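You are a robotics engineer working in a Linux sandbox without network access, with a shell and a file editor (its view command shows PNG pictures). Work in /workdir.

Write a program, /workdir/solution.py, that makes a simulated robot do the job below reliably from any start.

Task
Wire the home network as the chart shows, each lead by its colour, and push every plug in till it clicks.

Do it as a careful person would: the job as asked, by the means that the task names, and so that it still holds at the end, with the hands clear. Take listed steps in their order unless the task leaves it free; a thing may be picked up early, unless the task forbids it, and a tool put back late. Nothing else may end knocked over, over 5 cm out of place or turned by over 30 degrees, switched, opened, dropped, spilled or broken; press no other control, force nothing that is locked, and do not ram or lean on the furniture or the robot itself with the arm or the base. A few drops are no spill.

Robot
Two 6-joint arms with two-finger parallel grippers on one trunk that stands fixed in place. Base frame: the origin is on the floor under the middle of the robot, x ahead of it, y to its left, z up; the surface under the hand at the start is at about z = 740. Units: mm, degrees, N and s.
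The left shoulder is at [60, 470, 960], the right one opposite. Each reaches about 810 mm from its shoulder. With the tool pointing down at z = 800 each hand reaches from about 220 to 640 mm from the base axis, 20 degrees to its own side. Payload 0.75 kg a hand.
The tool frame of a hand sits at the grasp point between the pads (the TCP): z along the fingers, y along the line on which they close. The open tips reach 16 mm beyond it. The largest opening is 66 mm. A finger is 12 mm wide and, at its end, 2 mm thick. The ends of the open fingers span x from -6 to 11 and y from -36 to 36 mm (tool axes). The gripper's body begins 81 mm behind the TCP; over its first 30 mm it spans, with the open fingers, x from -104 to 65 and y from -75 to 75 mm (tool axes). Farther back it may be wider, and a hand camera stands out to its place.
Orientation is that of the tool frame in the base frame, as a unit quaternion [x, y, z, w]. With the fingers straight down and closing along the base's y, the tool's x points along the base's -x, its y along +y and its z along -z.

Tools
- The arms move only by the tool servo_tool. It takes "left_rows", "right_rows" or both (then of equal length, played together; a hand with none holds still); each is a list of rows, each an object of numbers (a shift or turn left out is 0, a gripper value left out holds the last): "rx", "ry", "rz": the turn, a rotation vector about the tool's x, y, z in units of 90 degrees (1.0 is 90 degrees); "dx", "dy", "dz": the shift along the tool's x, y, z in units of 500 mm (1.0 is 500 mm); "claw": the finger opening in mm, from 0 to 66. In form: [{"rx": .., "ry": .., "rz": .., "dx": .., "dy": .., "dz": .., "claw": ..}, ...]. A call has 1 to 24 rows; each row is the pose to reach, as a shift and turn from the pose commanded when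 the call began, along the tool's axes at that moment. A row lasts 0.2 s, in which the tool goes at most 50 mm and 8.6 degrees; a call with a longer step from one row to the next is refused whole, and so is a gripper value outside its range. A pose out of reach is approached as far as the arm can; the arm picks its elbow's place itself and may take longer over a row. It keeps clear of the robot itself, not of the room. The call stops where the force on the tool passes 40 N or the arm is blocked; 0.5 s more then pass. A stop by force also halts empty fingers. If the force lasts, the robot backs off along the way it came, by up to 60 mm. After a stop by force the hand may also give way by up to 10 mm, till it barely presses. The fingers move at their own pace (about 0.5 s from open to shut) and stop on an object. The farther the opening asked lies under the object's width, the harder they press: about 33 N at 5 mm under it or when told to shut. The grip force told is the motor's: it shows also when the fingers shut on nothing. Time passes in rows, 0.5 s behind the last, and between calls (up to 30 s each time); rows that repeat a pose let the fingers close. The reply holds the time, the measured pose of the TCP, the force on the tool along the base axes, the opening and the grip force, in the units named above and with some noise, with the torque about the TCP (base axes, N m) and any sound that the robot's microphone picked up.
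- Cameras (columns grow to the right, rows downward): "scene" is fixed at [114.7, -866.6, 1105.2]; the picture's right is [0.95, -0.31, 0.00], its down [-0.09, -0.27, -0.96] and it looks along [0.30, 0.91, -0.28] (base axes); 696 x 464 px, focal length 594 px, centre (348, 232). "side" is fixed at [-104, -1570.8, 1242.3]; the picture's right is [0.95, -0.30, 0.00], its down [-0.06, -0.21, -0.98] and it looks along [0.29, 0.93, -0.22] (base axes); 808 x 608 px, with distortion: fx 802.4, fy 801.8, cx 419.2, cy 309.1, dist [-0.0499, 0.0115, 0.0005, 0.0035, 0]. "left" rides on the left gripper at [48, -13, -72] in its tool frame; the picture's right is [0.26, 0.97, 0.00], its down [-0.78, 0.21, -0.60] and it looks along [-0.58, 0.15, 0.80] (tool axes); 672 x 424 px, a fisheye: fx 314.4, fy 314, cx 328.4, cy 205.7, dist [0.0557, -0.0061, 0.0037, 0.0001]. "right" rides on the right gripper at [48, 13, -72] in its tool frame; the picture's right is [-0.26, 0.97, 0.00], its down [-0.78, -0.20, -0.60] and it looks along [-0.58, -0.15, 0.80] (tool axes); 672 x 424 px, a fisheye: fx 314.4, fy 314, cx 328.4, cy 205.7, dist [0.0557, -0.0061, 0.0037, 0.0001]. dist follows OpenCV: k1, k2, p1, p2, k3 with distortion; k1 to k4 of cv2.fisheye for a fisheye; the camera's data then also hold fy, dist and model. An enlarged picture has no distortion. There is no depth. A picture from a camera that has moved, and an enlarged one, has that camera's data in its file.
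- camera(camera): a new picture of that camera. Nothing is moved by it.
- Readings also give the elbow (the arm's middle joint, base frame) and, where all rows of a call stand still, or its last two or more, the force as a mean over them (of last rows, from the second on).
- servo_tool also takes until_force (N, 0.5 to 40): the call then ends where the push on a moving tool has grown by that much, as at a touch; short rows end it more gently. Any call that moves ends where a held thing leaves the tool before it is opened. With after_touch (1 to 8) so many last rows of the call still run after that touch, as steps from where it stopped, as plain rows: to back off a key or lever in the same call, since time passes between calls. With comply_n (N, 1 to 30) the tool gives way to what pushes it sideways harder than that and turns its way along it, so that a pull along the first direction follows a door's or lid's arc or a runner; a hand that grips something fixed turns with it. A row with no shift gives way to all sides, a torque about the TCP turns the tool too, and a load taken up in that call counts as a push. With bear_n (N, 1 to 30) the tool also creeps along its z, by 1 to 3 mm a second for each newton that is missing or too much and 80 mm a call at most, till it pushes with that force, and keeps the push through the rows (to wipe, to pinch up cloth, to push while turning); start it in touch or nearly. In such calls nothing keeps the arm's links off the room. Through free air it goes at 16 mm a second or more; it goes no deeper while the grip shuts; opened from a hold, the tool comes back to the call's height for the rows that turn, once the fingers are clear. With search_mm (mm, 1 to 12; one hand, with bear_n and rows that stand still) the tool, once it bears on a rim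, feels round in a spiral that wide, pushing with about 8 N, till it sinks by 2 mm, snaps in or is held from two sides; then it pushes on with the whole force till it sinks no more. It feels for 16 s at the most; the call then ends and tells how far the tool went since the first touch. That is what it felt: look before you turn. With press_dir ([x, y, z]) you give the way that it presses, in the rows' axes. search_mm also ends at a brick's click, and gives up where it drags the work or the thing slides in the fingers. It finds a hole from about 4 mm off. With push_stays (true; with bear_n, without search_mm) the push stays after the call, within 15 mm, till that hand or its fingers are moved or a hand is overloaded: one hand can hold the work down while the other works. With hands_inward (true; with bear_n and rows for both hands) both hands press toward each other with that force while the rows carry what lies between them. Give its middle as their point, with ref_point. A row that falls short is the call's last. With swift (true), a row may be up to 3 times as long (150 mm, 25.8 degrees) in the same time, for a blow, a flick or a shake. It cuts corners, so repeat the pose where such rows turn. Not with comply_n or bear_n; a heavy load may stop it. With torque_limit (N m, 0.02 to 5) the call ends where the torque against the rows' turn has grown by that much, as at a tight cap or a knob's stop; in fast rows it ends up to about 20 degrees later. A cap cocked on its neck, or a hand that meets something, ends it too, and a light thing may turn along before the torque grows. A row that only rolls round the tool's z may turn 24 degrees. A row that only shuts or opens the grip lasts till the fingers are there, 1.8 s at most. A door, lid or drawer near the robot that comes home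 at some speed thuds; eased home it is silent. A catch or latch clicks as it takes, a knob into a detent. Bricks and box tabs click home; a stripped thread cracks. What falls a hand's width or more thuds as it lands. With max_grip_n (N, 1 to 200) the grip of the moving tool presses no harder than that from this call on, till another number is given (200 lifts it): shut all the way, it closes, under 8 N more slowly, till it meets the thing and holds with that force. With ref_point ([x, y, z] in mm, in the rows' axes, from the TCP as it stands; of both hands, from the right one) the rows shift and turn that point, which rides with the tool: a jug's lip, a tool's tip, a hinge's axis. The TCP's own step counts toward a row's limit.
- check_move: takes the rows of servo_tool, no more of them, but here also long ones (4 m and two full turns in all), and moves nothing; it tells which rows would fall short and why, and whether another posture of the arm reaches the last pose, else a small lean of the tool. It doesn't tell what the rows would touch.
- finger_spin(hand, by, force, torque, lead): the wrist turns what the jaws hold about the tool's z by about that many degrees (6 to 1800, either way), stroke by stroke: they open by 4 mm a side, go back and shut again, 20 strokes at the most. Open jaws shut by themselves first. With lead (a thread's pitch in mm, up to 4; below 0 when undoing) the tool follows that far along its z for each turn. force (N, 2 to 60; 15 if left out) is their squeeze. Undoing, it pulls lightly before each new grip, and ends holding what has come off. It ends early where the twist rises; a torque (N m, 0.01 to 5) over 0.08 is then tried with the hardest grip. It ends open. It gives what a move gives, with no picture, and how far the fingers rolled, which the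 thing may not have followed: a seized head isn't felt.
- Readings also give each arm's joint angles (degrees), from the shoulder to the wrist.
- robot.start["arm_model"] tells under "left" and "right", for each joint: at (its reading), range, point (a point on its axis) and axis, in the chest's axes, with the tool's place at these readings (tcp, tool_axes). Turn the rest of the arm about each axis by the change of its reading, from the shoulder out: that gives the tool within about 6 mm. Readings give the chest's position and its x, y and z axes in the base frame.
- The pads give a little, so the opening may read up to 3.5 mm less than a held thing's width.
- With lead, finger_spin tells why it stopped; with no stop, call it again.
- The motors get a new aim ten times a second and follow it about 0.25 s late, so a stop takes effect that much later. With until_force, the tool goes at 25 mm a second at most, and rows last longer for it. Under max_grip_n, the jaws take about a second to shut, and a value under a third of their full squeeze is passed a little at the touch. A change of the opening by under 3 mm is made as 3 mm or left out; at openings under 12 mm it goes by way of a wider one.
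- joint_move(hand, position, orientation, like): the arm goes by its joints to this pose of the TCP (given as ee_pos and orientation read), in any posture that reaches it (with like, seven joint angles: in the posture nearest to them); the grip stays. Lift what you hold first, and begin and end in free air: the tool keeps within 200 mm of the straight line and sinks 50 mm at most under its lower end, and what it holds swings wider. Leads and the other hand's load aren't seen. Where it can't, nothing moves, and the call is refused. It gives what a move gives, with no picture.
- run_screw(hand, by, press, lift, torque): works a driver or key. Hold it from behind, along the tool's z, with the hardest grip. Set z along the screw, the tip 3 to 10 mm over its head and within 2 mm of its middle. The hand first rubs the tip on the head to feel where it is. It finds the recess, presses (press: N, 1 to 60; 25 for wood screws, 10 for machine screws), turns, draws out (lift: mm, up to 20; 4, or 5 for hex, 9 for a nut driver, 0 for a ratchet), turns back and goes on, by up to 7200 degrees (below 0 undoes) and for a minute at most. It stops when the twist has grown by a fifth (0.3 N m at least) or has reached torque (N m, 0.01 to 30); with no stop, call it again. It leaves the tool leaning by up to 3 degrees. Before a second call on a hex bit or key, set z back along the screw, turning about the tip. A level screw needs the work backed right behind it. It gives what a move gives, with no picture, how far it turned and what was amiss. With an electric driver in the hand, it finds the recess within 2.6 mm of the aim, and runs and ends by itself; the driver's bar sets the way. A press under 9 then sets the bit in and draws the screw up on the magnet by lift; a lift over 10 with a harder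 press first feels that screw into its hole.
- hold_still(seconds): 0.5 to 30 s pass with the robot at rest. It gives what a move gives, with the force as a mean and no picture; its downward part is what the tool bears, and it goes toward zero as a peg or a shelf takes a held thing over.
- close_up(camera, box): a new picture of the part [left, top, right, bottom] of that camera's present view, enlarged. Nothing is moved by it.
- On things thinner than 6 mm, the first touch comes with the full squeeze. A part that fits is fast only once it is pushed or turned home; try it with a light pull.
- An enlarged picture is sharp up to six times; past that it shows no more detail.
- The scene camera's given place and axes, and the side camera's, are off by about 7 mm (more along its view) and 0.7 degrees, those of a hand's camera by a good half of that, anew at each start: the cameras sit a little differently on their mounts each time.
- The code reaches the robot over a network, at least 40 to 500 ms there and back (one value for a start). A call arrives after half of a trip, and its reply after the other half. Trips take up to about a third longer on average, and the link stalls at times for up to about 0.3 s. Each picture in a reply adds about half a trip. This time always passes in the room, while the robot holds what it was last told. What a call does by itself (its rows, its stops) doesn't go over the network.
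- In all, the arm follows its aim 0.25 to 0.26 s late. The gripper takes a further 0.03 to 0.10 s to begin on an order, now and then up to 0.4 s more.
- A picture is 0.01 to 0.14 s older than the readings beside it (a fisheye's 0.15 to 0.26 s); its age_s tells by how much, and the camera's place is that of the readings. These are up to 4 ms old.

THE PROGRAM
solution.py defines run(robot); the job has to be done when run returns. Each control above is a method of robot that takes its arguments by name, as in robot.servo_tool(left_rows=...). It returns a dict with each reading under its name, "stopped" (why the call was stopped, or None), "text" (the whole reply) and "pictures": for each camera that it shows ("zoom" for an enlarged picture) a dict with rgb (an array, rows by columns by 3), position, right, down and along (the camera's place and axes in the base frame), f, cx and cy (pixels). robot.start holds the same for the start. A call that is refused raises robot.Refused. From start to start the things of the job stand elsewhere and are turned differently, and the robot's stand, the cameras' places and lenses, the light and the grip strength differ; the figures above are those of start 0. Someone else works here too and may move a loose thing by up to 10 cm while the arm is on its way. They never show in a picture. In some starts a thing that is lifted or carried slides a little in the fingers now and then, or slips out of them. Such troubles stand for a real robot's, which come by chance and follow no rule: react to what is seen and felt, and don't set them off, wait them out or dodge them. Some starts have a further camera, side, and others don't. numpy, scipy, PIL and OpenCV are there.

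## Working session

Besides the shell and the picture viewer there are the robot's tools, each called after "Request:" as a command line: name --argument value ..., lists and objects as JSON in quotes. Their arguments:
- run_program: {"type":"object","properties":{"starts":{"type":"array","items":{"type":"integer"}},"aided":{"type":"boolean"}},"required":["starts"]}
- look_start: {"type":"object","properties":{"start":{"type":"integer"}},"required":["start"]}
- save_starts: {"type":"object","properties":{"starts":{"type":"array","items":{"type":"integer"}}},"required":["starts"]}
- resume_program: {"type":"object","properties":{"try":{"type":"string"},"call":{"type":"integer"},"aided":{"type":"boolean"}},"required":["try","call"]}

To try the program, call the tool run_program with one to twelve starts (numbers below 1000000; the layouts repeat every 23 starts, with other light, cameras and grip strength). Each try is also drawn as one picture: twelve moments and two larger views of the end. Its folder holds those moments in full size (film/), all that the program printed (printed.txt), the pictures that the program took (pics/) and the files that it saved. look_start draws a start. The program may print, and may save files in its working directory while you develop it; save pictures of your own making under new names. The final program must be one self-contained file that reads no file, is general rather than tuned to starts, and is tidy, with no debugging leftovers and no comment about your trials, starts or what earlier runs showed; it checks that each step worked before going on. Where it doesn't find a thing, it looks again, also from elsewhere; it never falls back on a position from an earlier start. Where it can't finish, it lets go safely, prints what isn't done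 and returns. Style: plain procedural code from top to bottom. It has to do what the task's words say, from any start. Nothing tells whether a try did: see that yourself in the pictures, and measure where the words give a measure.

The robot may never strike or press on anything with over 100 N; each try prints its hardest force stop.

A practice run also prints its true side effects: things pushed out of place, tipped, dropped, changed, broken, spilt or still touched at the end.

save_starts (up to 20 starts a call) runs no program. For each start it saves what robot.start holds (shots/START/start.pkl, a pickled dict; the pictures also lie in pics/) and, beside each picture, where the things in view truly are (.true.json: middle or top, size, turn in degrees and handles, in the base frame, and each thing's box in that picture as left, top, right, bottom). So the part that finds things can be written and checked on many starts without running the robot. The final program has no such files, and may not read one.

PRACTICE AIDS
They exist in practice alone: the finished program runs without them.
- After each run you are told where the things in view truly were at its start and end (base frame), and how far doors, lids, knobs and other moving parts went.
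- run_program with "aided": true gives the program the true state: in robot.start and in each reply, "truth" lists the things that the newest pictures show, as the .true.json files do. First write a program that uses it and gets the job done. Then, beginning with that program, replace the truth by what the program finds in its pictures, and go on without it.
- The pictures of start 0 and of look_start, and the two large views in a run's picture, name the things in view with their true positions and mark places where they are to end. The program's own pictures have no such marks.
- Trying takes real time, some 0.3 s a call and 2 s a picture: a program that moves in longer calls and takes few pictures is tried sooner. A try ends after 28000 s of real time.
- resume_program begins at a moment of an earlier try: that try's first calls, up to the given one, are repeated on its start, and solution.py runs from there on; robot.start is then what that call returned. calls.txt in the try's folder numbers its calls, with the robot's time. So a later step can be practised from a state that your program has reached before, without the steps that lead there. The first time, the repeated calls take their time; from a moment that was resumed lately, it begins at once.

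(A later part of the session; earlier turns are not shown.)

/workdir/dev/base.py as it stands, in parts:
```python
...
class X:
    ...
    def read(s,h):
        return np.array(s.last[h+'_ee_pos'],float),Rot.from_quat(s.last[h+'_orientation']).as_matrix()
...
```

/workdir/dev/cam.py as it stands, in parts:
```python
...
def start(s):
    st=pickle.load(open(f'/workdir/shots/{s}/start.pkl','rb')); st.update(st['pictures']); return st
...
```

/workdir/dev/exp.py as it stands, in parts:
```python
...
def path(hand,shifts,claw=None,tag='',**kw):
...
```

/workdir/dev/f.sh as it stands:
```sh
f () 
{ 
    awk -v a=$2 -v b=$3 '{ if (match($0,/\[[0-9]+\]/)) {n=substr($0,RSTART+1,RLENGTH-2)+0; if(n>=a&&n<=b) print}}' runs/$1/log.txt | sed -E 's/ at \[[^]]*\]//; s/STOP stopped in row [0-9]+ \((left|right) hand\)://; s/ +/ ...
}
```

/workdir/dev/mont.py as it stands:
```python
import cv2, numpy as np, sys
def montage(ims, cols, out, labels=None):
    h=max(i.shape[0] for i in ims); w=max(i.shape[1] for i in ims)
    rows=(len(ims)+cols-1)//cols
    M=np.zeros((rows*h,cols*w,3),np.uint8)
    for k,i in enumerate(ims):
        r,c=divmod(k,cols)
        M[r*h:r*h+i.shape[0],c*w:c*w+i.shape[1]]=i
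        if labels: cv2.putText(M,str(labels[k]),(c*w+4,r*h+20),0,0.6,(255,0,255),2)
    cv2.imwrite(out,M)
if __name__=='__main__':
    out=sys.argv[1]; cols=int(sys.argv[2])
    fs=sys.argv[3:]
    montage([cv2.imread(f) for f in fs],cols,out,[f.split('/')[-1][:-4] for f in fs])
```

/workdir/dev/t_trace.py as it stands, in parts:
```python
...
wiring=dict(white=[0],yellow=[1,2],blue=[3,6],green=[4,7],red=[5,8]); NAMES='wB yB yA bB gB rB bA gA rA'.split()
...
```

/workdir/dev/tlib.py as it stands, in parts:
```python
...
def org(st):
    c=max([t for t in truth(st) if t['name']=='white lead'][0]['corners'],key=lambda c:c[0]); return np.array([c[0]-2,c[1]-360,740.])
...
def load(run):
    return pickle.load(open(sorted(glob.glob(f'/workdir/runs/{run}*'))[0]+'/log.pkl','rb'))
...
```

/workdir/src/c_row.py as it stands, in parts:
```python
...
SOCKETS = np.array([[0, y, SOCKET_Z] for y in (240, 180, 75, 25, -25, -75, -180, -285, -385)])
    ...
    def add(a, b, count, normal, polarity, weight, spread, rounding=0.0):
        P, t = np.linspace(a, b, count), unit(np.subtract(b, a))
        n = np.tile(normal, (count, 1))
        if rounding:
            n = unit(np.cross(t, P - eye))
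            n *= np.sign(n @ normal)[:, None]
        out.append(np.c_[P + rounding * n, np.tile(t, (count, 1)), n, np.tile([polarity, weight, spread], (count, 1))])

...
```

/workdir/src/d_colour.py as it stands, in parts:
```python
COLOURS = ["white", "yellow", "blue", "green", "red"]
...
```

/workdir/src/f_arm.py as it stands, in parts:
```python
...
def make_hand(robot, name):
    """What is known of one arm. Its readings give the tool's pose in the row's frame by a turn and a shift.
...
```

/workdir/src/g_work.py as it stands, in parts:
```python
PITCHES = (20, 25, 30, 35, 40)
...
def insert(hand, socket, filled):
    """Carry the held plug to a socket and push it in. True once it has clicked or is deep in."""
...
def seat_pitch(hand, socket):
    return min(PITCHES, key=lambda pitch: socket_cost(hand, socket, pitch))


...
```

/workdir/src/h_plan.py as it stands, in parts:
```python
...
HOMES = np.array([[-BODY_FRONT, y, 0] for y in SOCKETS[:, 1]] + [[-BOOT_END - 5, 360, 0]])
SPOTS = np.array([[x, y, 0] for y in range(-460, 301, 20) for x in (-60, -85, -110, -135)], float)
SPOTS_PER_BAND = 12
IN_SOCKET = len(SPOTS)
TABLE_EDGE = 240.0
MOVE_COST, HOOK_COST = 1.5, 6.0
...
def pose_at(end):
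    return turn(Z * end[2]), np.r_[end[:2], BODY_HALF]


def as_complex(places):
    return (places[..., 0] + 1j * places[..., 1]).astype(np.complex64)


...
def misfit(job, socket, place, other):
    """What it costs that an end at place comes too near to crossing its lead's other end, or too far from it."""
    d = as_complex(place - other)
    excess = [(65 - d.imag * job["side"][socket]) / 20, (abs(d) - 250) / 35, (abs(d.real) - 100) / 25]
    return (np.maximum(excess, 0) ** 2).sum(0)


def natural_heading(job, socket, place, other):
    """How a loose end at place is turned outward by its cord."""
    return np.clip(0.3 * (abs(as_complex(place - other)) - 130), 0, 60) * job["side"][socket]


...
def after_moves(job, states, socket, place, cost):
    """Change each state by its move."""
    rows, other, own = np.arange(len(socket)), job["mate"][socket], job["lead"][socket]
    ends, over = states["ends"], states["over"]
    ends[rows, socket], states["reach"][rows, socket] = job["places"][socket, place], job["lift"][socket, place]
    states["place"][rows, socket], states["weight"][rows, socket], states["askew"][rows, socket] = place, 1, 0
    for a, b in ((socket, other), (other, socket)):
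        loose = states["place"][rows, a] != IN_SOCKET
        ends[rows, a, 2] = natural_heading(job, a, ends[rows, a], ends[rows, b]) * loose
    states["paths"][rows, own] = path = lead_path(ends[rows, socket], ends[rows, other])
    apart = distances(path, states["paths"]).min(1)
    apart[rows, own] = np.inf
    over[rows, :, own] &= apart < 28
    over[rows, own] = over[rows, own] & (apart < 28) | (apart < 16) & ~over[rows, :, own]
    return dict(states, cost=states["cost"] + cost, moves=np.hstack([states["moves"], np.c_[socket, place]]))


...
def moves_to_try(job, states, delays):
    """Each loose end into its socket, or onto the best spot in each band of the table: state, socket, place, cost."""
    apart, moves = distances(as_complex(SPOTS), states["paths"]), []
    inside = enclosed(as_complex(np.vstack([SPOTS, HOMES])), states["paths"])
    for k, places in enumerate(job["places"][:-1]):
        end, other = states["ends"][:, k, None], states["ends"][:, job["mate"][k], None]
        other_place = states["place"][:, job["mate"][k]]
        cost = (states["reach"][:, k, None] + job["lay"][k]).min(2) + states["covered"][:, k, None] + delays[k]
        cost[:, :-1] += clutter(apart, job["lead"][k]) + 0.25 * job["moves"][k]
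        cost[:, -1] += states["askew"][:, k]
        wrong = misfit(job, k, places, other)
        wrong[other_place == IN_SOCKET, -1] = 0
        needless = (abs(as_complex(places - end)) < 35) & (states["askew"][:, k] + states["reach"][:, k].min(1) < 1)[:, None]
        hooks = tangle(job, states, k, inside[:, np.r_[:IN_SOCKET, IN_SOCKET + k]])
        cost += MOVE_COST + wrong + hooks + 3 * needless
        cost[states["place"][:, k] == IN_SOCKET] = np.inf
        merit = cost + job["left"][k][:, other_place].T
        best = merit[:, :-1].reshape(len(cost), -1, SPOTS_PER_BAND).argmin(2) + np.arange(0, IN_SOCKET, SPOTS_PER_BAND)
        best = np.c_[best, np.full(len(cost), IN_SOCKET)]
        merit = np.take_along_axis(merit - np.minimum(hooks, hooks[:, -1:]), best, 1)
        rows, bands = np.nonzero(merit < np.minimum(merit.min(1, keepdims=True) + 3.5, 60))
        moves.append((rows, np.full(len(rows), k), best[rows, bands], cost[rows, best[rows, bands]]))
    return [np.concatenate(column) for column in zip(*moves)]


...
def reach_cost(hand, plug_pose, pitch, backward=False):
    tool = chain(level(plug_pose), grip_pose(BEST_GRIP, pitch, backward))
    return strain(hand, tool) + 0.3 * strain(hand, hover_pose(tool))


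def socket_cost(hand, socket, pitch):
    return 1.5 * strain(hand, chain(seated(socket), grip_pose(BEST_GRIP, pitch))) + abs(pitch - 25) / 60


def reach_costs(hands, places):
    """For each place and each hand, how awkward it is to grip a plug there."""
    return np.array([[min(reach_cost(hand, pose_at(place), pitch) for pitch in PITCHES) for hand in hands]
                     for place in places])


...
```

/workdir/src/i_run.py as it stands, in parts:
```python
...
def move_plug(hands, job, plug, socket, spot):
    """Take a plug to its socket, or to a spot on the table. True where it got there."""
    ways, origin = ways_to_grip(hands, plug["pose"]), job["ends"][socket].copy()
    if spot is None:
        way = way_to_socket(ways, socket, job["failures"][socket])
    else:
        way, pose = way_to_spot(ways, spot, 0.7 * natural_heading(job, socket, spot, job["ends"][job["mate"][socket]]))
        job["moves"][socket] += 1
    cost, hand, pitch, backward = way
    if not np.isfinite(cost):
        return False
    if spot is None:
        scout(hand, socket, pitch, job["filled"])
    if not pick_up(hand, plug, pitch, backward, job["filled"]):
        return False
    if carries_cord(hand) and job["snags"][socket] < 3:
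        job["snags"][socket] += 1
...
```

View /workdir/viz/a.png

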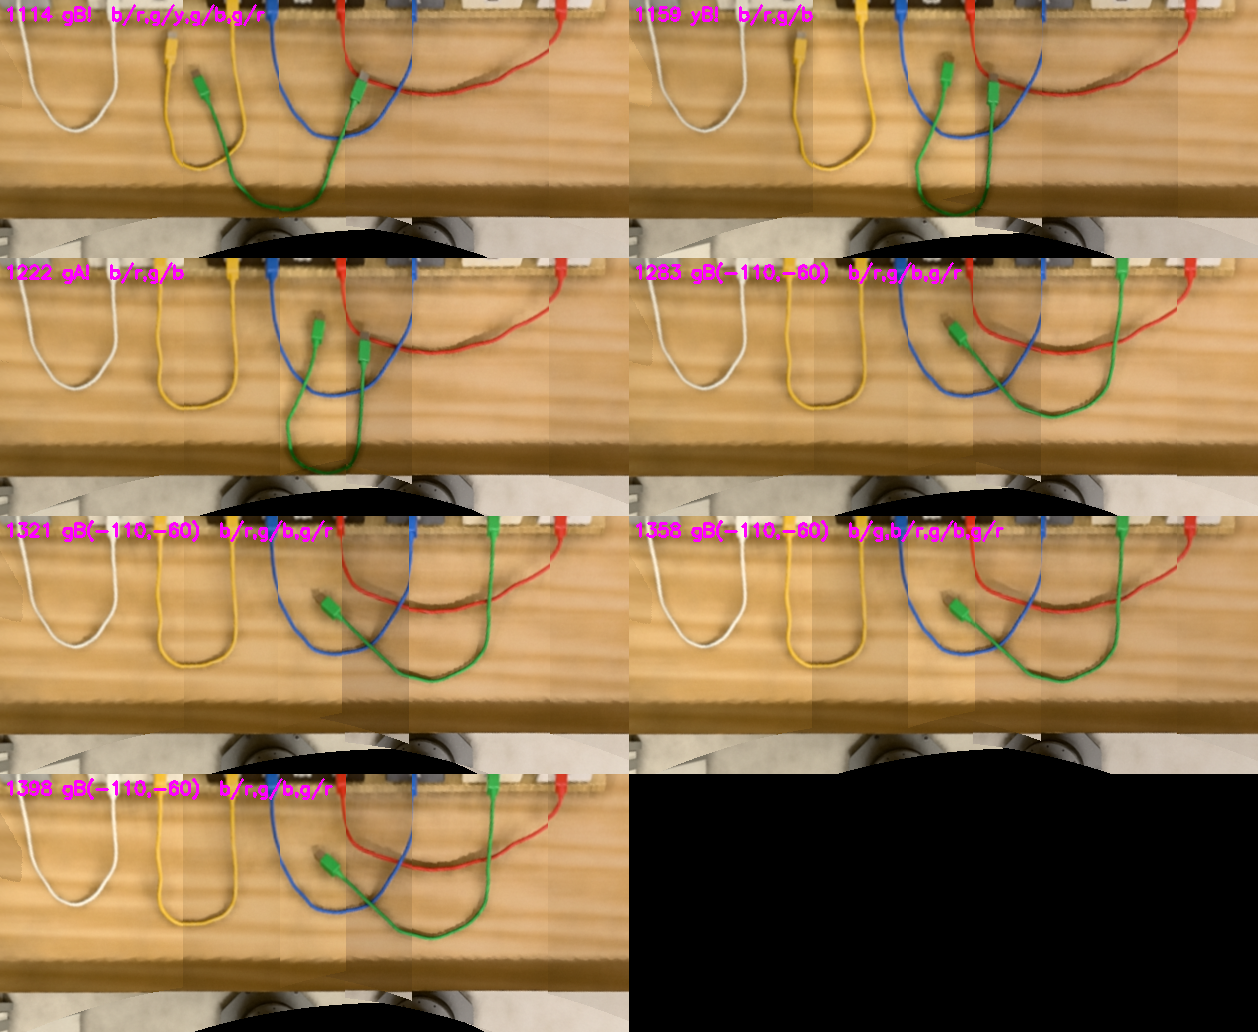

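```bash
cd /workdir; source dev/f.sh; f 017_start8 1321 1358 190 | head -60; cat dev/tlib.py dev/t_trace.py
```

```text
 [1321] look pic 390 left True (66, 0.86) [-526.6 -85.6 -739.6] [-0.2 -0.8 -1.7]
[1321] stock False filled [5, 0, 6, 8, 3, 2, 1, 7] missing 
[1321] plug gB green@[-108.5 -61.8 7.5] h46 1.17 1.0 TRUE [-109. -61. 8.] h46.0 t89
[1321] plan gB(-110,-60) gB! | over b/r,g/b,g/r
 [1321] > pick_up right green@[-108.5 -61.8 7.5] h46 20 False [5,0,6,8,3,2,1,7]
 [1322] . r d [-135.1 328. -100. ] F [-3.1 -3.8 0.4] gap 66.0 
 [1323] . r d [ 8.1 1.2 -42.5] F [-1.1 -2.9 0.7] gap 66.0 
 [1325] look pic 391 right True (115, 0.91) [-523. -88.8 -742.6] [ 0.5 1.1 -1.2]
 [1325] < hover_over green@[-108.3 -60.5 7.3] h46
 [1325] grip [0.00,[-3.0, 1.5, 30.0]]
 [1326] . r d [0. 0. 0.] F [-2.7 -2.3 0.9] gap 29.9 
 [1327] . r d [ 12.9 13.9 -35.5] F [-1.5 -1.9 0.8] gap 29.9 
 [1328] . r d [ 1. -0.8 -2.5] F [0.7 1.1 1.5] gap 29.9 
 [1329] . r d [-1.4 -0.6 -2.7] F [0.6 0.7 1.5] gap 29.9 
 [1330] . r d [-1.7 -0.2 0.2] F [1.4 1.9 0.1] gap 29.9 
 [1332] . r d [ 0.7 1.9 -16.1] F [-2.7 -3.2 2.2] gap 29.9 
 [1333] . r d [ 0. 0. -1.5] F [-1.5 -2.9 1.3] gap 29.9 
 [1334] . r d [0. 0. 0.] F [-0.4 -0.5 1. ] gap 13.8 
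 [1334] < close_on True
 [1335] . r d [ 0.4 0.8 36. ] nose [-93.1 -47.7 23.7] [-1. 2.1 46.3] F [ 2.2 3.8 -1.7] gap 13.8 
 [1335] < pick_up True
 [1336] held True <[-109.9 -65.5 24.3] [-1. 1.8 46.1]> TRUE [-110. -66. 26.] h46.0 t88
 [1336] < carries_cord False
 [1336] > put_down right <[-110. -60. 7.5] [ 0. 0. 24.2]> 80.00
 [1337] . r d [ 0.3 0.4 41.8] nose [-94.5 -50.2 59.8] [-1.4 2.4 46.1] F [-0.3 -1. -1.6] gap 13.8 
 [1338] . r d [3.2 8.2 5.5] nose [-87. -47.5 85.3] [ 0.9 -1. 24.5] F [-2.7 -4.8 0. ] gap 13.8 
 [1339] . r d [ -0.9 -2. -18.6] nose [-86.2 -45.3 74.3] [ 1.5 -1.6 24.4] F [0.8 0.2 0.9] gap 13.8 
 [1340] . r d [ -2.6 -5.6 -39.7] nose [-89.4 -50.6 31.7] [-0. 0.1 24.1] F [-1.8 -2.5 0.9] gap 13.8 
 [1341] . r d [ 1.3 0.2 -23.3] nose [-89.3 -50.7 8.3] [-0.3 0.1 24.5] F [-3.8 -4.3 4.1] gap 13.8 
 [1342] . r d [0. 0. 0.] nose [-88.6 -50.9 8.3] [-0.4 -0. 24.5] F [ 1.5 1.9 -0.7] gap 27.8 
 [1343] . r d [ 1.2 1.2 60. ] F [ 0.8 -0.5 -1.7] gap 27.8 
 [1343] < put_down True
[1343] < move_plug True
[1344] . r d [-0.1 -0.1 60.2] F [ 0.1 -0.1 -1.9] gap 27.8 
[1345] . r d [-188.5 -264.7 198.2] F [1.7 2.1 0.5] gap 27.8 
[1346] . r d [0. 0. 0.] F [ 1.5 0.5 -0.9] gap 65.8 
 [1347] . r d [-11.1 273.3 -6.3] F [-2.1 -4.3 -2.1] gap 65.8 
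 [1348] look pic 395 right True (73, 0.85) [-526.5 -83.1 -742.2] [-0.2 1.3 -0.4]
 [1349] . r d [ 12.4 -126.6 -10.3] F [2.6 3.5 0. ] gap 65.8 
 [1350] look pic 396 right True (65, 0.88) [-527.4 -81.3 -740.4] [ 0.4 0.9 -0.8]
 [1351] . r d [ -11.3 -142.2 1.7] F [2.5 2.3 1.2] gap 65.8 
 [1352] look pic 397 right False (42, 0.86) [-528.4 -82.9 -739.1] [ 1.3 0.7 -0.8]
 [1353] . l d [ 5.1 -266.8 -9.3] F [-2.2 3.6 -1.8] gap 66.0 
 [1354] look pic 398 left True (73, 0.89) [-528. -86.9 -738.5] [-0.1 -0.6 -1.7]
 [1355] . l d [ -0.9 123.8 8. ] F [ 2.3 -2.3 0.7] gap 66.0 
 [1356] look pic 399 left True (74, 0.81) [-526. -85.7 -739.9] [-0.7 -0.6 -1.8]
 [1357] . l d [ -2.6 142.7 -9. ] F [ 2.2 -1.8 0.2] gap 66.0 
 [1358] look pic 400 left True (64, 0.85) [-526.4 -85.4 -739.5] [-0.2 -0.8 -1.7]
[1358] stock False filled [5, 0, 6, 8, 3, 2, 1, 7] missing 
[1358] plug gB green@[-112.2 -60.9 7.5] h47 1.16 1.0 TRUE [-111. -60. 8.] h48.0 t89
[1358] plan gB(-110,-60) gB! | over b/g,b/r,g/b,g/r
 [1358] > pick_up right green@[-112.2 -60.9 7.5] h47 20 False [5,0,6,8,3,2,1,7]
import sys,time,pickle,glob; sys.path.insert(0,'/workdir/dev')
from cam import start,truth
from mont import montage
for f in sorted(glob.glob('/workdir/src/[a-z]_*.py')): exec(open(f).read())
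np.set_printoptions(precision=2,suppress=True,linewidth=200)
def rd(r,h): return Rotation.from_quat(r[h+'_orientation']).as_matrix(),np.array(r[h+'_ee_pos'],float)
def org(st):
    c=max([t for t in truth(st) if t['name']=='white lead'][0]['corners'],key=lambda c:c[0]); return np.array([c[0]-2,c[1]-360,740.])
def yaw_of(R): return np.degrees(np.arctan2(R[1,0],R[0,0]))
def draw(im,pic,camera,plug,col=(255,0,255)):
    local=chain(inverse(plug),camera); P,T,N=plug_outline(local[1])
    for u in project(pic,local,np.vstack([P,[[NOSE_TIP,-5.8,4],[NOSE_TIP,5.8,4]]])): cv2.circle(im,tuple((u*8).astype(int)),8,col,-1,cv2.LINE_AA,3)
def load(run):
    return pickle.load(open(sorted(glob.glob(f'/workdir/runs/{run}*'))[0]+'/log.pkl','rb'))
def pic_of(p):
    q=dict(p); q['rgb']=cv2.imdecode(p['jpg'],1); return q
def hand_of(p):
    return dict(name=p['cam'],mount=p['mount'],gap=p['gap'],read=p['tool'],turn=np.eye(3),shift=np.zeros(3),held=p['held'],colour=p['colour'])
def view_of(p): return hand_view(hand_of(p),pic_of(p))
"""Replay surveys of a run: plugs, traced paths, plan."""
import sys,re,os; sys.path.insert(0,'/workdir/dev')
from tlib import *
import tlib
class R_: pass
r=R_(); r.start=start(0)
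hands=[make_hand(r,'right'),make_hand(r,'left')]
wiring=dict(white=[0],yellow=[1,2],blue=[3,6],green=[4,7],red=[5,8]); NAMES='wB yB yA bB gB rB bA gA rA'.split()
G=np.stack(np.broadcast_arrays(np.arange(20,-340,-1.4)[:,None],np.arange(400,-480,-1.4)[None],5.),-1); ims=[]; lab=[]
for arg in sys.argv[1:]:
    run,calls=arg.split(':'); calls=[int(c) for c in calls.split(',')]; L=load(run); P=L['pics']; idx=[]
    for h in hands: h['shift']=-L['O']
    job=make_job(hands,wiring)
    for l in open(f'/workdir/runs/{run}/log.txt'):
        m=re.search(r'look pic (\d+) \w+ (\w+)',l)
        if m and P[int(m[1])]['tool'][1][2]>170: idx.append((int(m[1]),m[2]=='True'))
        m=re.search(r'stock \w+ filled (\[.*?\])',l)
        if m: job['filled']=eval(m[1])
        m=re.search(r'\[(\d+)\] plan (.*)',l)
        if m and int(m[1]) in calls:
            views=[dict(view_of(P[i]),located=ok) for i,ok in idx[-6:]]
            tlib.survey=lambda *a:views; tlib.check_seat=lambda *a:None; tlib.park=lambda *a:None
            plugs,_=take_stock(hands,job,False); t1=time.time(); job['paths']=lead_paths(job,views); st=present_state(hands,job,plugs,views); t2=time.time()
            M=plan_moves(job,st,[0 if k in plugs else np.inf for k in range(9)]); t3=time.time()
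            S={k:np.array([v]) for k,v in st.items()}; txt=[]
            for k,p in M:
                work_left(job,S); tg=tangle(job,S,k,enclosed(as_complex(job['places'][k]),S['paths']))[0,p]; cv=S['covered'][0,k]
                txt.append(f"{NAMES[k]}{'!' if p==IN_SOCKET else '(%d,%d)'%tuple(SPOTS[p,:2])}"+(f'<T{tg:.1f}>' if tg>1.1 else '')+(f'[{cv:.1f}]' if cv>1.2 else ''))
                S=after_moves(job,S,np.array([k]),np.array([p]),0)
            if os.environ.get('V'): print(job['ends'],np.round(job['paths'][1]))
            print(run,m[1],f'{t2-t1:.1f}s {t3-t2:.0f}s',' '.join(txt),'| w',np.round(st['weight'][:9],1),'askew',np.round(st['askew'][:9],1),flush=True)
            im=np.zeros(G.shape[:2]+(3,),np.uint8); best=np.full(G.shape[:2],1e9)
            for v in views:
                uv=project(v['pic'],v['camera'],G); seen=sample((~v['mask']).astype(np.uint8),uv,cv2.INTER_NEAREST,0)>0
                d=np.where(seen,abs(G[...,1]-v['camera'][1][1])+(0 if v['located'] else 120),1e9); k=d<best; im[k]=sample(v['pic']['rgb'],uv)[k][:,::-1]; best=np.minimum(best,d)
            for pa,col in zip(job['paths'],((0,0,0),(0,90,90),(255,255,0),(0,60,0),(255,0,255))): cv2.polylines(im,[np.c_[(400-pa.imag)/1.4,(20-pa.real)/1.4].astype(np.int32)],False,col,1)
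            ims.append(im); lab.append(f'{run} {m[1]}')
montage(ims,2,'/workdir/viz/a.png',lab)
```

```bash
cd /workdir; cat > /tmp/a.py <<'E'
import sys; sys.path.insert(0,'/workdir/dev')
from tlib import *
class R_: pass
r=R_(); r.start=start(0)
hands=[make_hand(r,'right'),make_hand(r,'left')]
O=load('017_start8')['O']; print(O)
for h in hands: h['shift']=-O
for h in hands:
    print(h['name'],[round(socket_cost(h,4,p),1) for p in PITCHES])
    for yaw in (0,20,30,46,60):
        print(yaw,[[round(reach_cost(h,pose_at([-110,-60,yaw]),p,b),1) for p in (-10,0,10)+PITCHES] for b in (0,1)])
print(r.start['arm_model']['left'])
for st in range(23):
    O=org(st)
    for h in hands: h['shift']=-O
    print(st,O[:2],[[round(socket_cost(h,k,seat_pitch(h,k)),1) for h in hands] for k in (2,3,4,5,6)])
E
python3 /tmp/a.py 2>&1 | sed 's/np.float64//g'
```

```text
[525.  85. 740.]
right [inf, inf, inf, inf, inf]
0 [[inf, inf, (2.7), (0.7), (0.2), (0.0), 0.0, 0.0], [(inf), inf, inf, inf, inf, inf, inf, inf]]
20 [[inf, inf, (1.4), (0.0), 0.0, 0.0, 0.0, 0.0], [(inf), inf, inf, inf, inf, inf, inf, inf]]
30 [[inf, inf, (1.1), 0.0, 0.0, 0.0, 0.0, (0.0)], [(1.4), inf, inf, inf, inf, inf, inf, inf]]
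46 [[inf, (inf), (0.8), 0.0, 0.0, 0.0, (0.5), (1.8)], [inf, inf, inf, inf, inf, inf, inf, inf]]
60 [[inf, (inf), (0.8), 0.0, 0.0, (0.0), (0.6), (2.3)], [inf, inf, inf, inf, inf, inf, inf, inf]]
left [(0.3), 0.0, 0.1, 0.2, 0.2]
0 [[(inf), (0.6), 0.0, 0.0, 0.0, 0.0, 0.0, 0.0], [(0.0), (0.8), (inf), inf, inf, inf, inf, inf]]
20 [[(1.9), (0.7), (0.1), (0.0), 0.0, 0.0, 0.0, 0.0], [(0.2), (0.8), (2.1), inf, inf, inf, inf, inf]]
30 [[(1.3), (0.7), (0.4), (0.3), (0.3), (0.4), (0.4), (0.6)], [(0.5), (0.8), (1.4), (2.4), (inf), inf, inf, inf]]
46 [[(0.5), (0.8), (1.4), (2.4), (inf), inf, inf, inf], [(1.3), (0.8), (0.5), (0.4), (0.4), (0.5), (0.6), (0.7)]]
60 [[(0.2), (0.9), (inf), inf, inf, inf, inf, inf], [(2.4), (0.8), (0.1), 0.0, 0.0, 0.0, 0.0, 0.0]]
{'at': [50.72, 9.82, 0.0, 81.33, 0.1, 89.79, 50.49], 'range': [[-175.0, 175.0], [-104.0, 70.0], [0.0, 0.0], [2.0, 178.0], [-175.0, 175.0], [-105.0, 126.0], [-175.0, 175.0]], 'point': [[60.0, 470.0, -48.0], [60.0, 470.0, 0.0], [60.0, 470.0, 0.0], [129.5, 385.0, 285.4], [256.1, 230.2, 281.4], [319.4, 152.8, 279.4], [318.2, 154.0, 174.7]], 'axis': [[0.0, 0.0, -1.0], [0.7741, 0.6331, 0.0], [0.0, 0.0, 0.0], [0.7741, 0.6331, 0.0], [-0.633, 0.7739, 0.02], [0.7741, 0.6331, -0.0017], [0.0117, -0.0116, 0.9999]], 'slides': [False, False, False, False, False, False, False], 'tcp': [317.2, 155.1, 79.7], 'tool_axes': [[-0.9999, 0.0032, 0.0109], [0.0033, 0.9999, 0.0116], [-0.0109, 0.0116, -0.9999]]}
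0 [525.  35.] [[inf, 0.0], [inf, 0.0], [(1.7), (0.4)], [(0.1), inf], [0.0, inf]]
1 [525. -15.] [[inf, 0.0], [(1.7), (0.4)], [(0.1), inf], [0.0, inf], [0.0, inf]]
2 [525.  35.] [[inf, 0.0], [inf, 0.0], [(1.7), (0.4)], [(0.1), inf], [0.0, inf]]
3 [525.  35.] [[inf, 0.0], [inf, 0.0], [(1.7), (0.4)], [(0.1), inf], [0.0, inf]]
4 [525. -15.] [[inf, 0.0], [(1.7), (0.4)], [(0.1), inf], [0.0, inf], [0.0, inf]]
5 [525. -15.] [[inf, 0.0], [(1.7), (0.4)], [(0.1), inf], [0.0, inf], [0.0, inf]]
6 [525.  85.] [[inf, 0.0], [inf, 0.0], [inf, 0.0], [(1.7), (0.4)], [0.0, inf]]
7 [475.  35.] [[inf, 0.0], [inf, 0.0], [0.2, 0.1], [0.0, (1.8)], [0.0, inf]]
8 [525.  85.] [[inf, 0.0], [inf, 0.0], [inf, 0.0], [(1.7), (0.4)], [0.0, inf]]
9 [525.  35.] [[inf, 0.0], [inf, 0.0], [(1.7), (0.4)], [(0.1), inf], [0.0, inf]]
10 [525.  35.] [[inf, 0.0], [inf, 0.0], [(1.7), (0.4)], [(0.1), inf], [0.0, inf]]
11 [525. 135.] [[inf, 0.0], [inf, 0.0], [inf, 0.0], [inf, 0.0], [0.1, inf]]
12 [475.  85.] [[inf, 0.0], [inf, 0.0], [inf, 0.0], [0.2, 0.1], [0.0, inf]]
13 [525.  35.] [[inf, 0.0], [inf, 0.0], [(1.7), (0.4)], [(0.1), inf], [0.0, inf]]
14 [525.  35.] [[inf, 0.0], [inf, 0.0], [(1.7), (0.4)], [(0.1), inf], [0.0, inf]]
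15 [525.  35.] [[inf, 0.0], [inf, 0.0], [(1.7), (0.4)], [(0.1), inf], [0.0, inf]]
16 [525. -65.] [[(1.7), (0.4)], [(0.1), inf], [0.0, inf], [0.0, inf], [0.0, inf]]
17 [525.  85.] [[inf, 0.0], [inf, 0.0], [inf, 0.0], [(1.7), (0.4)], [0.0, inf]]
18 [475.  85.] [[inf, 0.0], [inf, 0.0], [inf, 0.0], [0.2, 0.1], [0.0, inf]]
19 [525.  35.] [[inf, 0.0], [inf, 0.0], [(1.7), (0.4)], [(0.1), inf], [0.0, inf]]
20 [525. -15.] [[inf, 0.0], [(1.7), (0.4)], [(0.1), inf], [0.0, inf], [0.0, inf]]
21 [525.  35.] [[inf, 0.0], [inf, 0.0], [(1.7), (0.4)], [(0.1), inf], [0.0, inf]]
22 [525.  35.] [[inf, 0.0], [inf, 0.0], [(1.7), (0.4)], [(0.1), inf], [0.0, inf]]
```

```bash
cd /workdir; cat > dev/t_head.py <<'E'
import re,glob,numpy as np
N='wB yB yA bB gB rB bA gA rA'.split(); SY=(240,180,75,25,-25,-75,-180,-285,-385); mate=[9,2,1,6,7,8,3,4,5]; side=[-1,1,-1,1,1,1,-1,-1,-1]
D=[]
for f in glob.glob('/workdir/runs/01[5-9]*/log.txt')+glob.glob('/workdir/runs/0[2-9]*/log.txt'):
    cur={}; filled=[]; moved=set(); seen=set()
    for l in open(f):
        m=re.search(r'stock \w+ filled (\[.*?\])',l)
        if m: filled=eval(m[1]); cur={}
        m=re.search(r'plug (\w\w) .*TRUE \[\s*(\S+)\s+(\S+)\s+(\S+)\s*\] h(\S+) t(\S+)',l)
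        if m: cur[N.index(m[1])]=[float(m[i]) for i in (2,3,4,5)]
        m=re.search(r'\] plan (\w\w)',l)
        if m and m[1] in N:
            for k,(x,y,z,h) in cur.items():
                o=mate[k]
                if o==9 or z>10 or not (k in moved or o in moved): continue
                if o in filled: ox,oy=-12,SY[o]
                elif o in cur: ox,oy=cur[o][:2]
                else: continue
                key=(k,round(x/15),round(y/15),round(ox/15),round(oy/15))
                if key in seen: continue
                seen.add(key); D.append((x-ox,(y-oy)*side[k],h*side[k],o in filled,k in moved))
            moved.add(N.index(m[1]))
D=np.array(D); D=D[(D[:,1]>30)&(abs(D[:,2])<100)]; print(len(D))
for fl in (0,1):
    S=D[D[:,3]==fl]; d=np.hypot(S[:,0],S[:,1]); t=np.degrees(np.arctan2(-S[:,0],S[:,1]))
    A=np.c_[np.ones(len(S)),d-130,t]; w=np.ones(len(S))
    for _ in range(10): c=np.linalg.lstsq(A*w[:,None],S[:,2]*w,rcond=None)[0]; r=S[:,2]-A@c; w=1/np.sqrt(1+(r/12)**2)
    print(fl,len(S),c.round(2),np.percentile(abs(r),[50,80,95]).round())
    for lo in range(40,330,30):
        k=(d>=lo)&(d<lo+30)
        if k.any(): print('  ',lo,k.sum(),np.percentile(S[k,2],[15,50,85]).round(),np.median(t[k]).round())
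E
python3 dev/t_head.py
```

```text
380
0 296 [5.46 0.2  0.38] [ 6. 12. 23.]
   40 32 [-15.  -8.  -2.] 0.0
   70 35 [-13.  -5.  11.] -2.0
   100 28 [-20.   2.  22.] 1.0
   130 27 [ 1.  9. 43.] -1.0
   160 16 [ 3. 12. 42.] 0.0
   190 27 [ 6. 17. 31.] 1.0
   220 64 [15. 25. 36.] 1.0
   250 46 [20. 31. 42.] -2.0
   280 19 [30. 38. 49.] -2.0
1 84 [-10.46   0.37   0.71] [ 4. 11. 28.]
   40 2 [23. 24. 24.] 48.0
   70 7 [-11.   1.  10.] 37.0
   100 15 [-8.  5. 24.] 35.0
   130 8 [18. 25. 47.] 49.0
   160 19 [19. 26. 42.] 27.0
   190 14 [31. 36. 39.] 19.0
   220 12 [33. 40. 46.] 18.0
   250 4 [49. 60. 65.] 16.0
   280 3 [36. 36. 44.] 12.0
```

```bash
cd /workdir; python3 - <<'E'
p='src/h_plan.py'; s=open(p).read()
s=s.replace('''    return np.clip(0.3 * (abs(as_complex(place - other)) - 130), 0, 60) * job["side"][socket]
''','''    d, side = as_complex(place - other), job["side"][socket]
    return np.clip(0.23 * (abs(d) - 120) - 0.5 * np.degrees(np.arctan2(d.real, abs(d.imag))), -15, 60) * side
''')
s=s.replace('''    ends[rows, socket], states["reach"][rows, socket] = job["places"][socket, place], job["lift"][socket, place]
''','''    ends[rows, socket] = job["places"][socket, place]
''')
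s=s.replace('''        ends[rows, a, 2] = natural_heading(job, a, ends[rows, a], ends[rows, b]) * loose
''','''        ends[rows, a, 2] = natural_heading(job, a, ends[rows, a], ends[rows, b]) * loose
        states["reach"][rows, a] = job["lift"][a, states["place"][rows, a], states["place"][rows, b]]
''')
s=s.replace('+ 0.25 * job["moves"][k]','+ job["visits"][k]')
old=s[s.index('def reach_costs'):]
new='''def reach_costs(hands):
    """For each of the HEADINGS, each spot and each hand, how awkward it is to grip a plug there."""
    costs = np.array([[[min(reach_cost(hand, pose_at(spot + yaw * Z), pitch) for pitch in PITCHES) for hand in hands]
                       for spot in SPOTS] for yaw in HEADINGS])
    costs = np.minimum(costs, costs[len(HEADINGS) // 2] + 8)
    return gaussian_filter1d(np.minimum(costs, 99), 0.6, axis=0, mode="nearest")


def add_lead_costs(job, hands):
    """Work out what it costs to lift an end, to lay it, and to finish its lead were that alone on the table.

    lift: by an end, its place, the other end's place and the hand. lay: by an end, its place and the hand.
    left: by an end, its place and the other's place. finishing: by the gripped end, the other's place and the hand.
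    """
    places, costs, count = job["places"], reach_costs(hands), IN_SOCKET + 1
    job["lift"] = lift = np.full((len(HOMES), count, count, 2), np.inf)
    job["lay"] = lay = np.zeros((len(HOMES), count, 2))
    job["left"] = left = np.zeros((len(HOMES), count, count))
    job["finishing"] = finishing = np.full((len(HOMES), count, 2), 30.0)
    overhang = np.maximum(0, TABLE_EDGE + 170 + hands[0]["shift"][0] - SPOTS[:, :1])
    for k in range(len(SOCKETS)):
        yaw = natural_heading(job, k, SPOTS[:, None], places[job["mate"][k]])
        lift[k, :-1] = costs[abs(yaw[..., None] - HEADINGS).argmin(2), np.arange(IN_SOCKET)[:, None]]
        lay[k, :-1] = costs[len(HEADINGS) // 2 + job["side"][k]] + overhang / 100 + 0.15 * (SPOTS[:, :1] > -80)
        lay[k, -1] = [socket_cost(hand, k, seat_pitch(hand, k)) for hand in hands]
    for k in list(range(len(SOCKETS))) * 5:
        other = job["mate"][k]
        left[k] = np.minimum(lift[k] + finishing[k], (lift[other] + finishing[other]).swapaxes(0, 1)).min(2)
        total = left[k] + misfit(job, k, places[k][:, None], places[other])
        left[k, -1, -1] = total[-1, -1] = 0
        finishing[k] = np.minimum(MOVE_COST + (total[..., None] + lay[k][:, None]).min(0), 30)


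def make_job(hands, wiring):
    """All that is kept from step to step; its lists have an entry for each socket."""
    count = len(SOCKETS)
    mate, lead = np.zeros(len(HOMES), int), np.zeros(len(HOMES), int)
    for number, colour in enumerate(COLOURS):
        pair = (wiring[colour] + [count])[:2]
        mate[pair], lead[pair] = pair[::-1], number
    job = {"wiring": wiring, "mate": mate, "lead": lead, "side": np.sign(HOMES[:, 1] - HOMES[mate, 1]).astype(int),
           "places": np.array([np.vstack([SPOTS, home]) for home in HOMES]), "ends": HOMES.copy(), "filled": [],
           "visits": np.zeros((count, len(SPOTS))), "failures": [0] * count, "snags": [0] * count,
           "doubtful": [False] * count, "idle": 0}
    add_lead_costs(job, hands)
    return job


'''
s=s.replace(old,new)
s=s.replace("SPOTS_PER_BAND = 12\n","SPOTS_PER_BAND = 12\nHEADINGS = np.arange(-60, 61, 15)\n")
open(p,'w').write(s)
p='src/i_run.py'; s=open(p).read()
s=s.replace('''        job["moves"][socket] += 1
''','''        job["visits"][socket] += 0.2 + np.exp(-(abs(as_complex(SPOTS - spot)) / 40) ** 2)
''')
open(p,'w').write(s)
E
time python3 dev/t_trace.py 017_start8:1114,1159,1222,1283,1321;  python3 dev/v_steps.py 017_start5 0 1000 3
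```

```text
017_start8 1114 1.3s 0s gB! gA! yB! | w [1.  0.4 1.  1.  0.4 1.  1.  0.4 1. ] askew [0.  0.1 0.  0.  0.  0.  0.  0.  0. ]
017_start8 1159 1.3s 0s gB! gA! yB! | w [1.  0.4 1.  1.  0.9 1.  1.  0.5 1. ] askew [0.  0.1 0.  0.  0.  0.  0.  0.  0. ]
017_start8 1222 1.3s 0s gB! gA! | w [1.  1.  1.  1.  0.4 1.  1.  0.5 1. ] askew [0. 0. 0. 0. 0. 0. 0. 0. 0.]
017_start8 1283 1.2s 0s gB! | w [1.  1.  1.  1.  0.4 1.  1.  1.  1. ] askew [0.  0.  0.  0.  0.4 0.  0.  0.  0. ]
017_start8 1321 1.2s 0s gB(-110,-40) gB! | w [1.  1.  1.  1.  0.4 1.  1.  1.  1. ] askew [ 0.  0.  0.  0. 20.  0.  0.  0.  0.]
real	0m50.809s
user	0m50.602s
sys	0m0.519s
```

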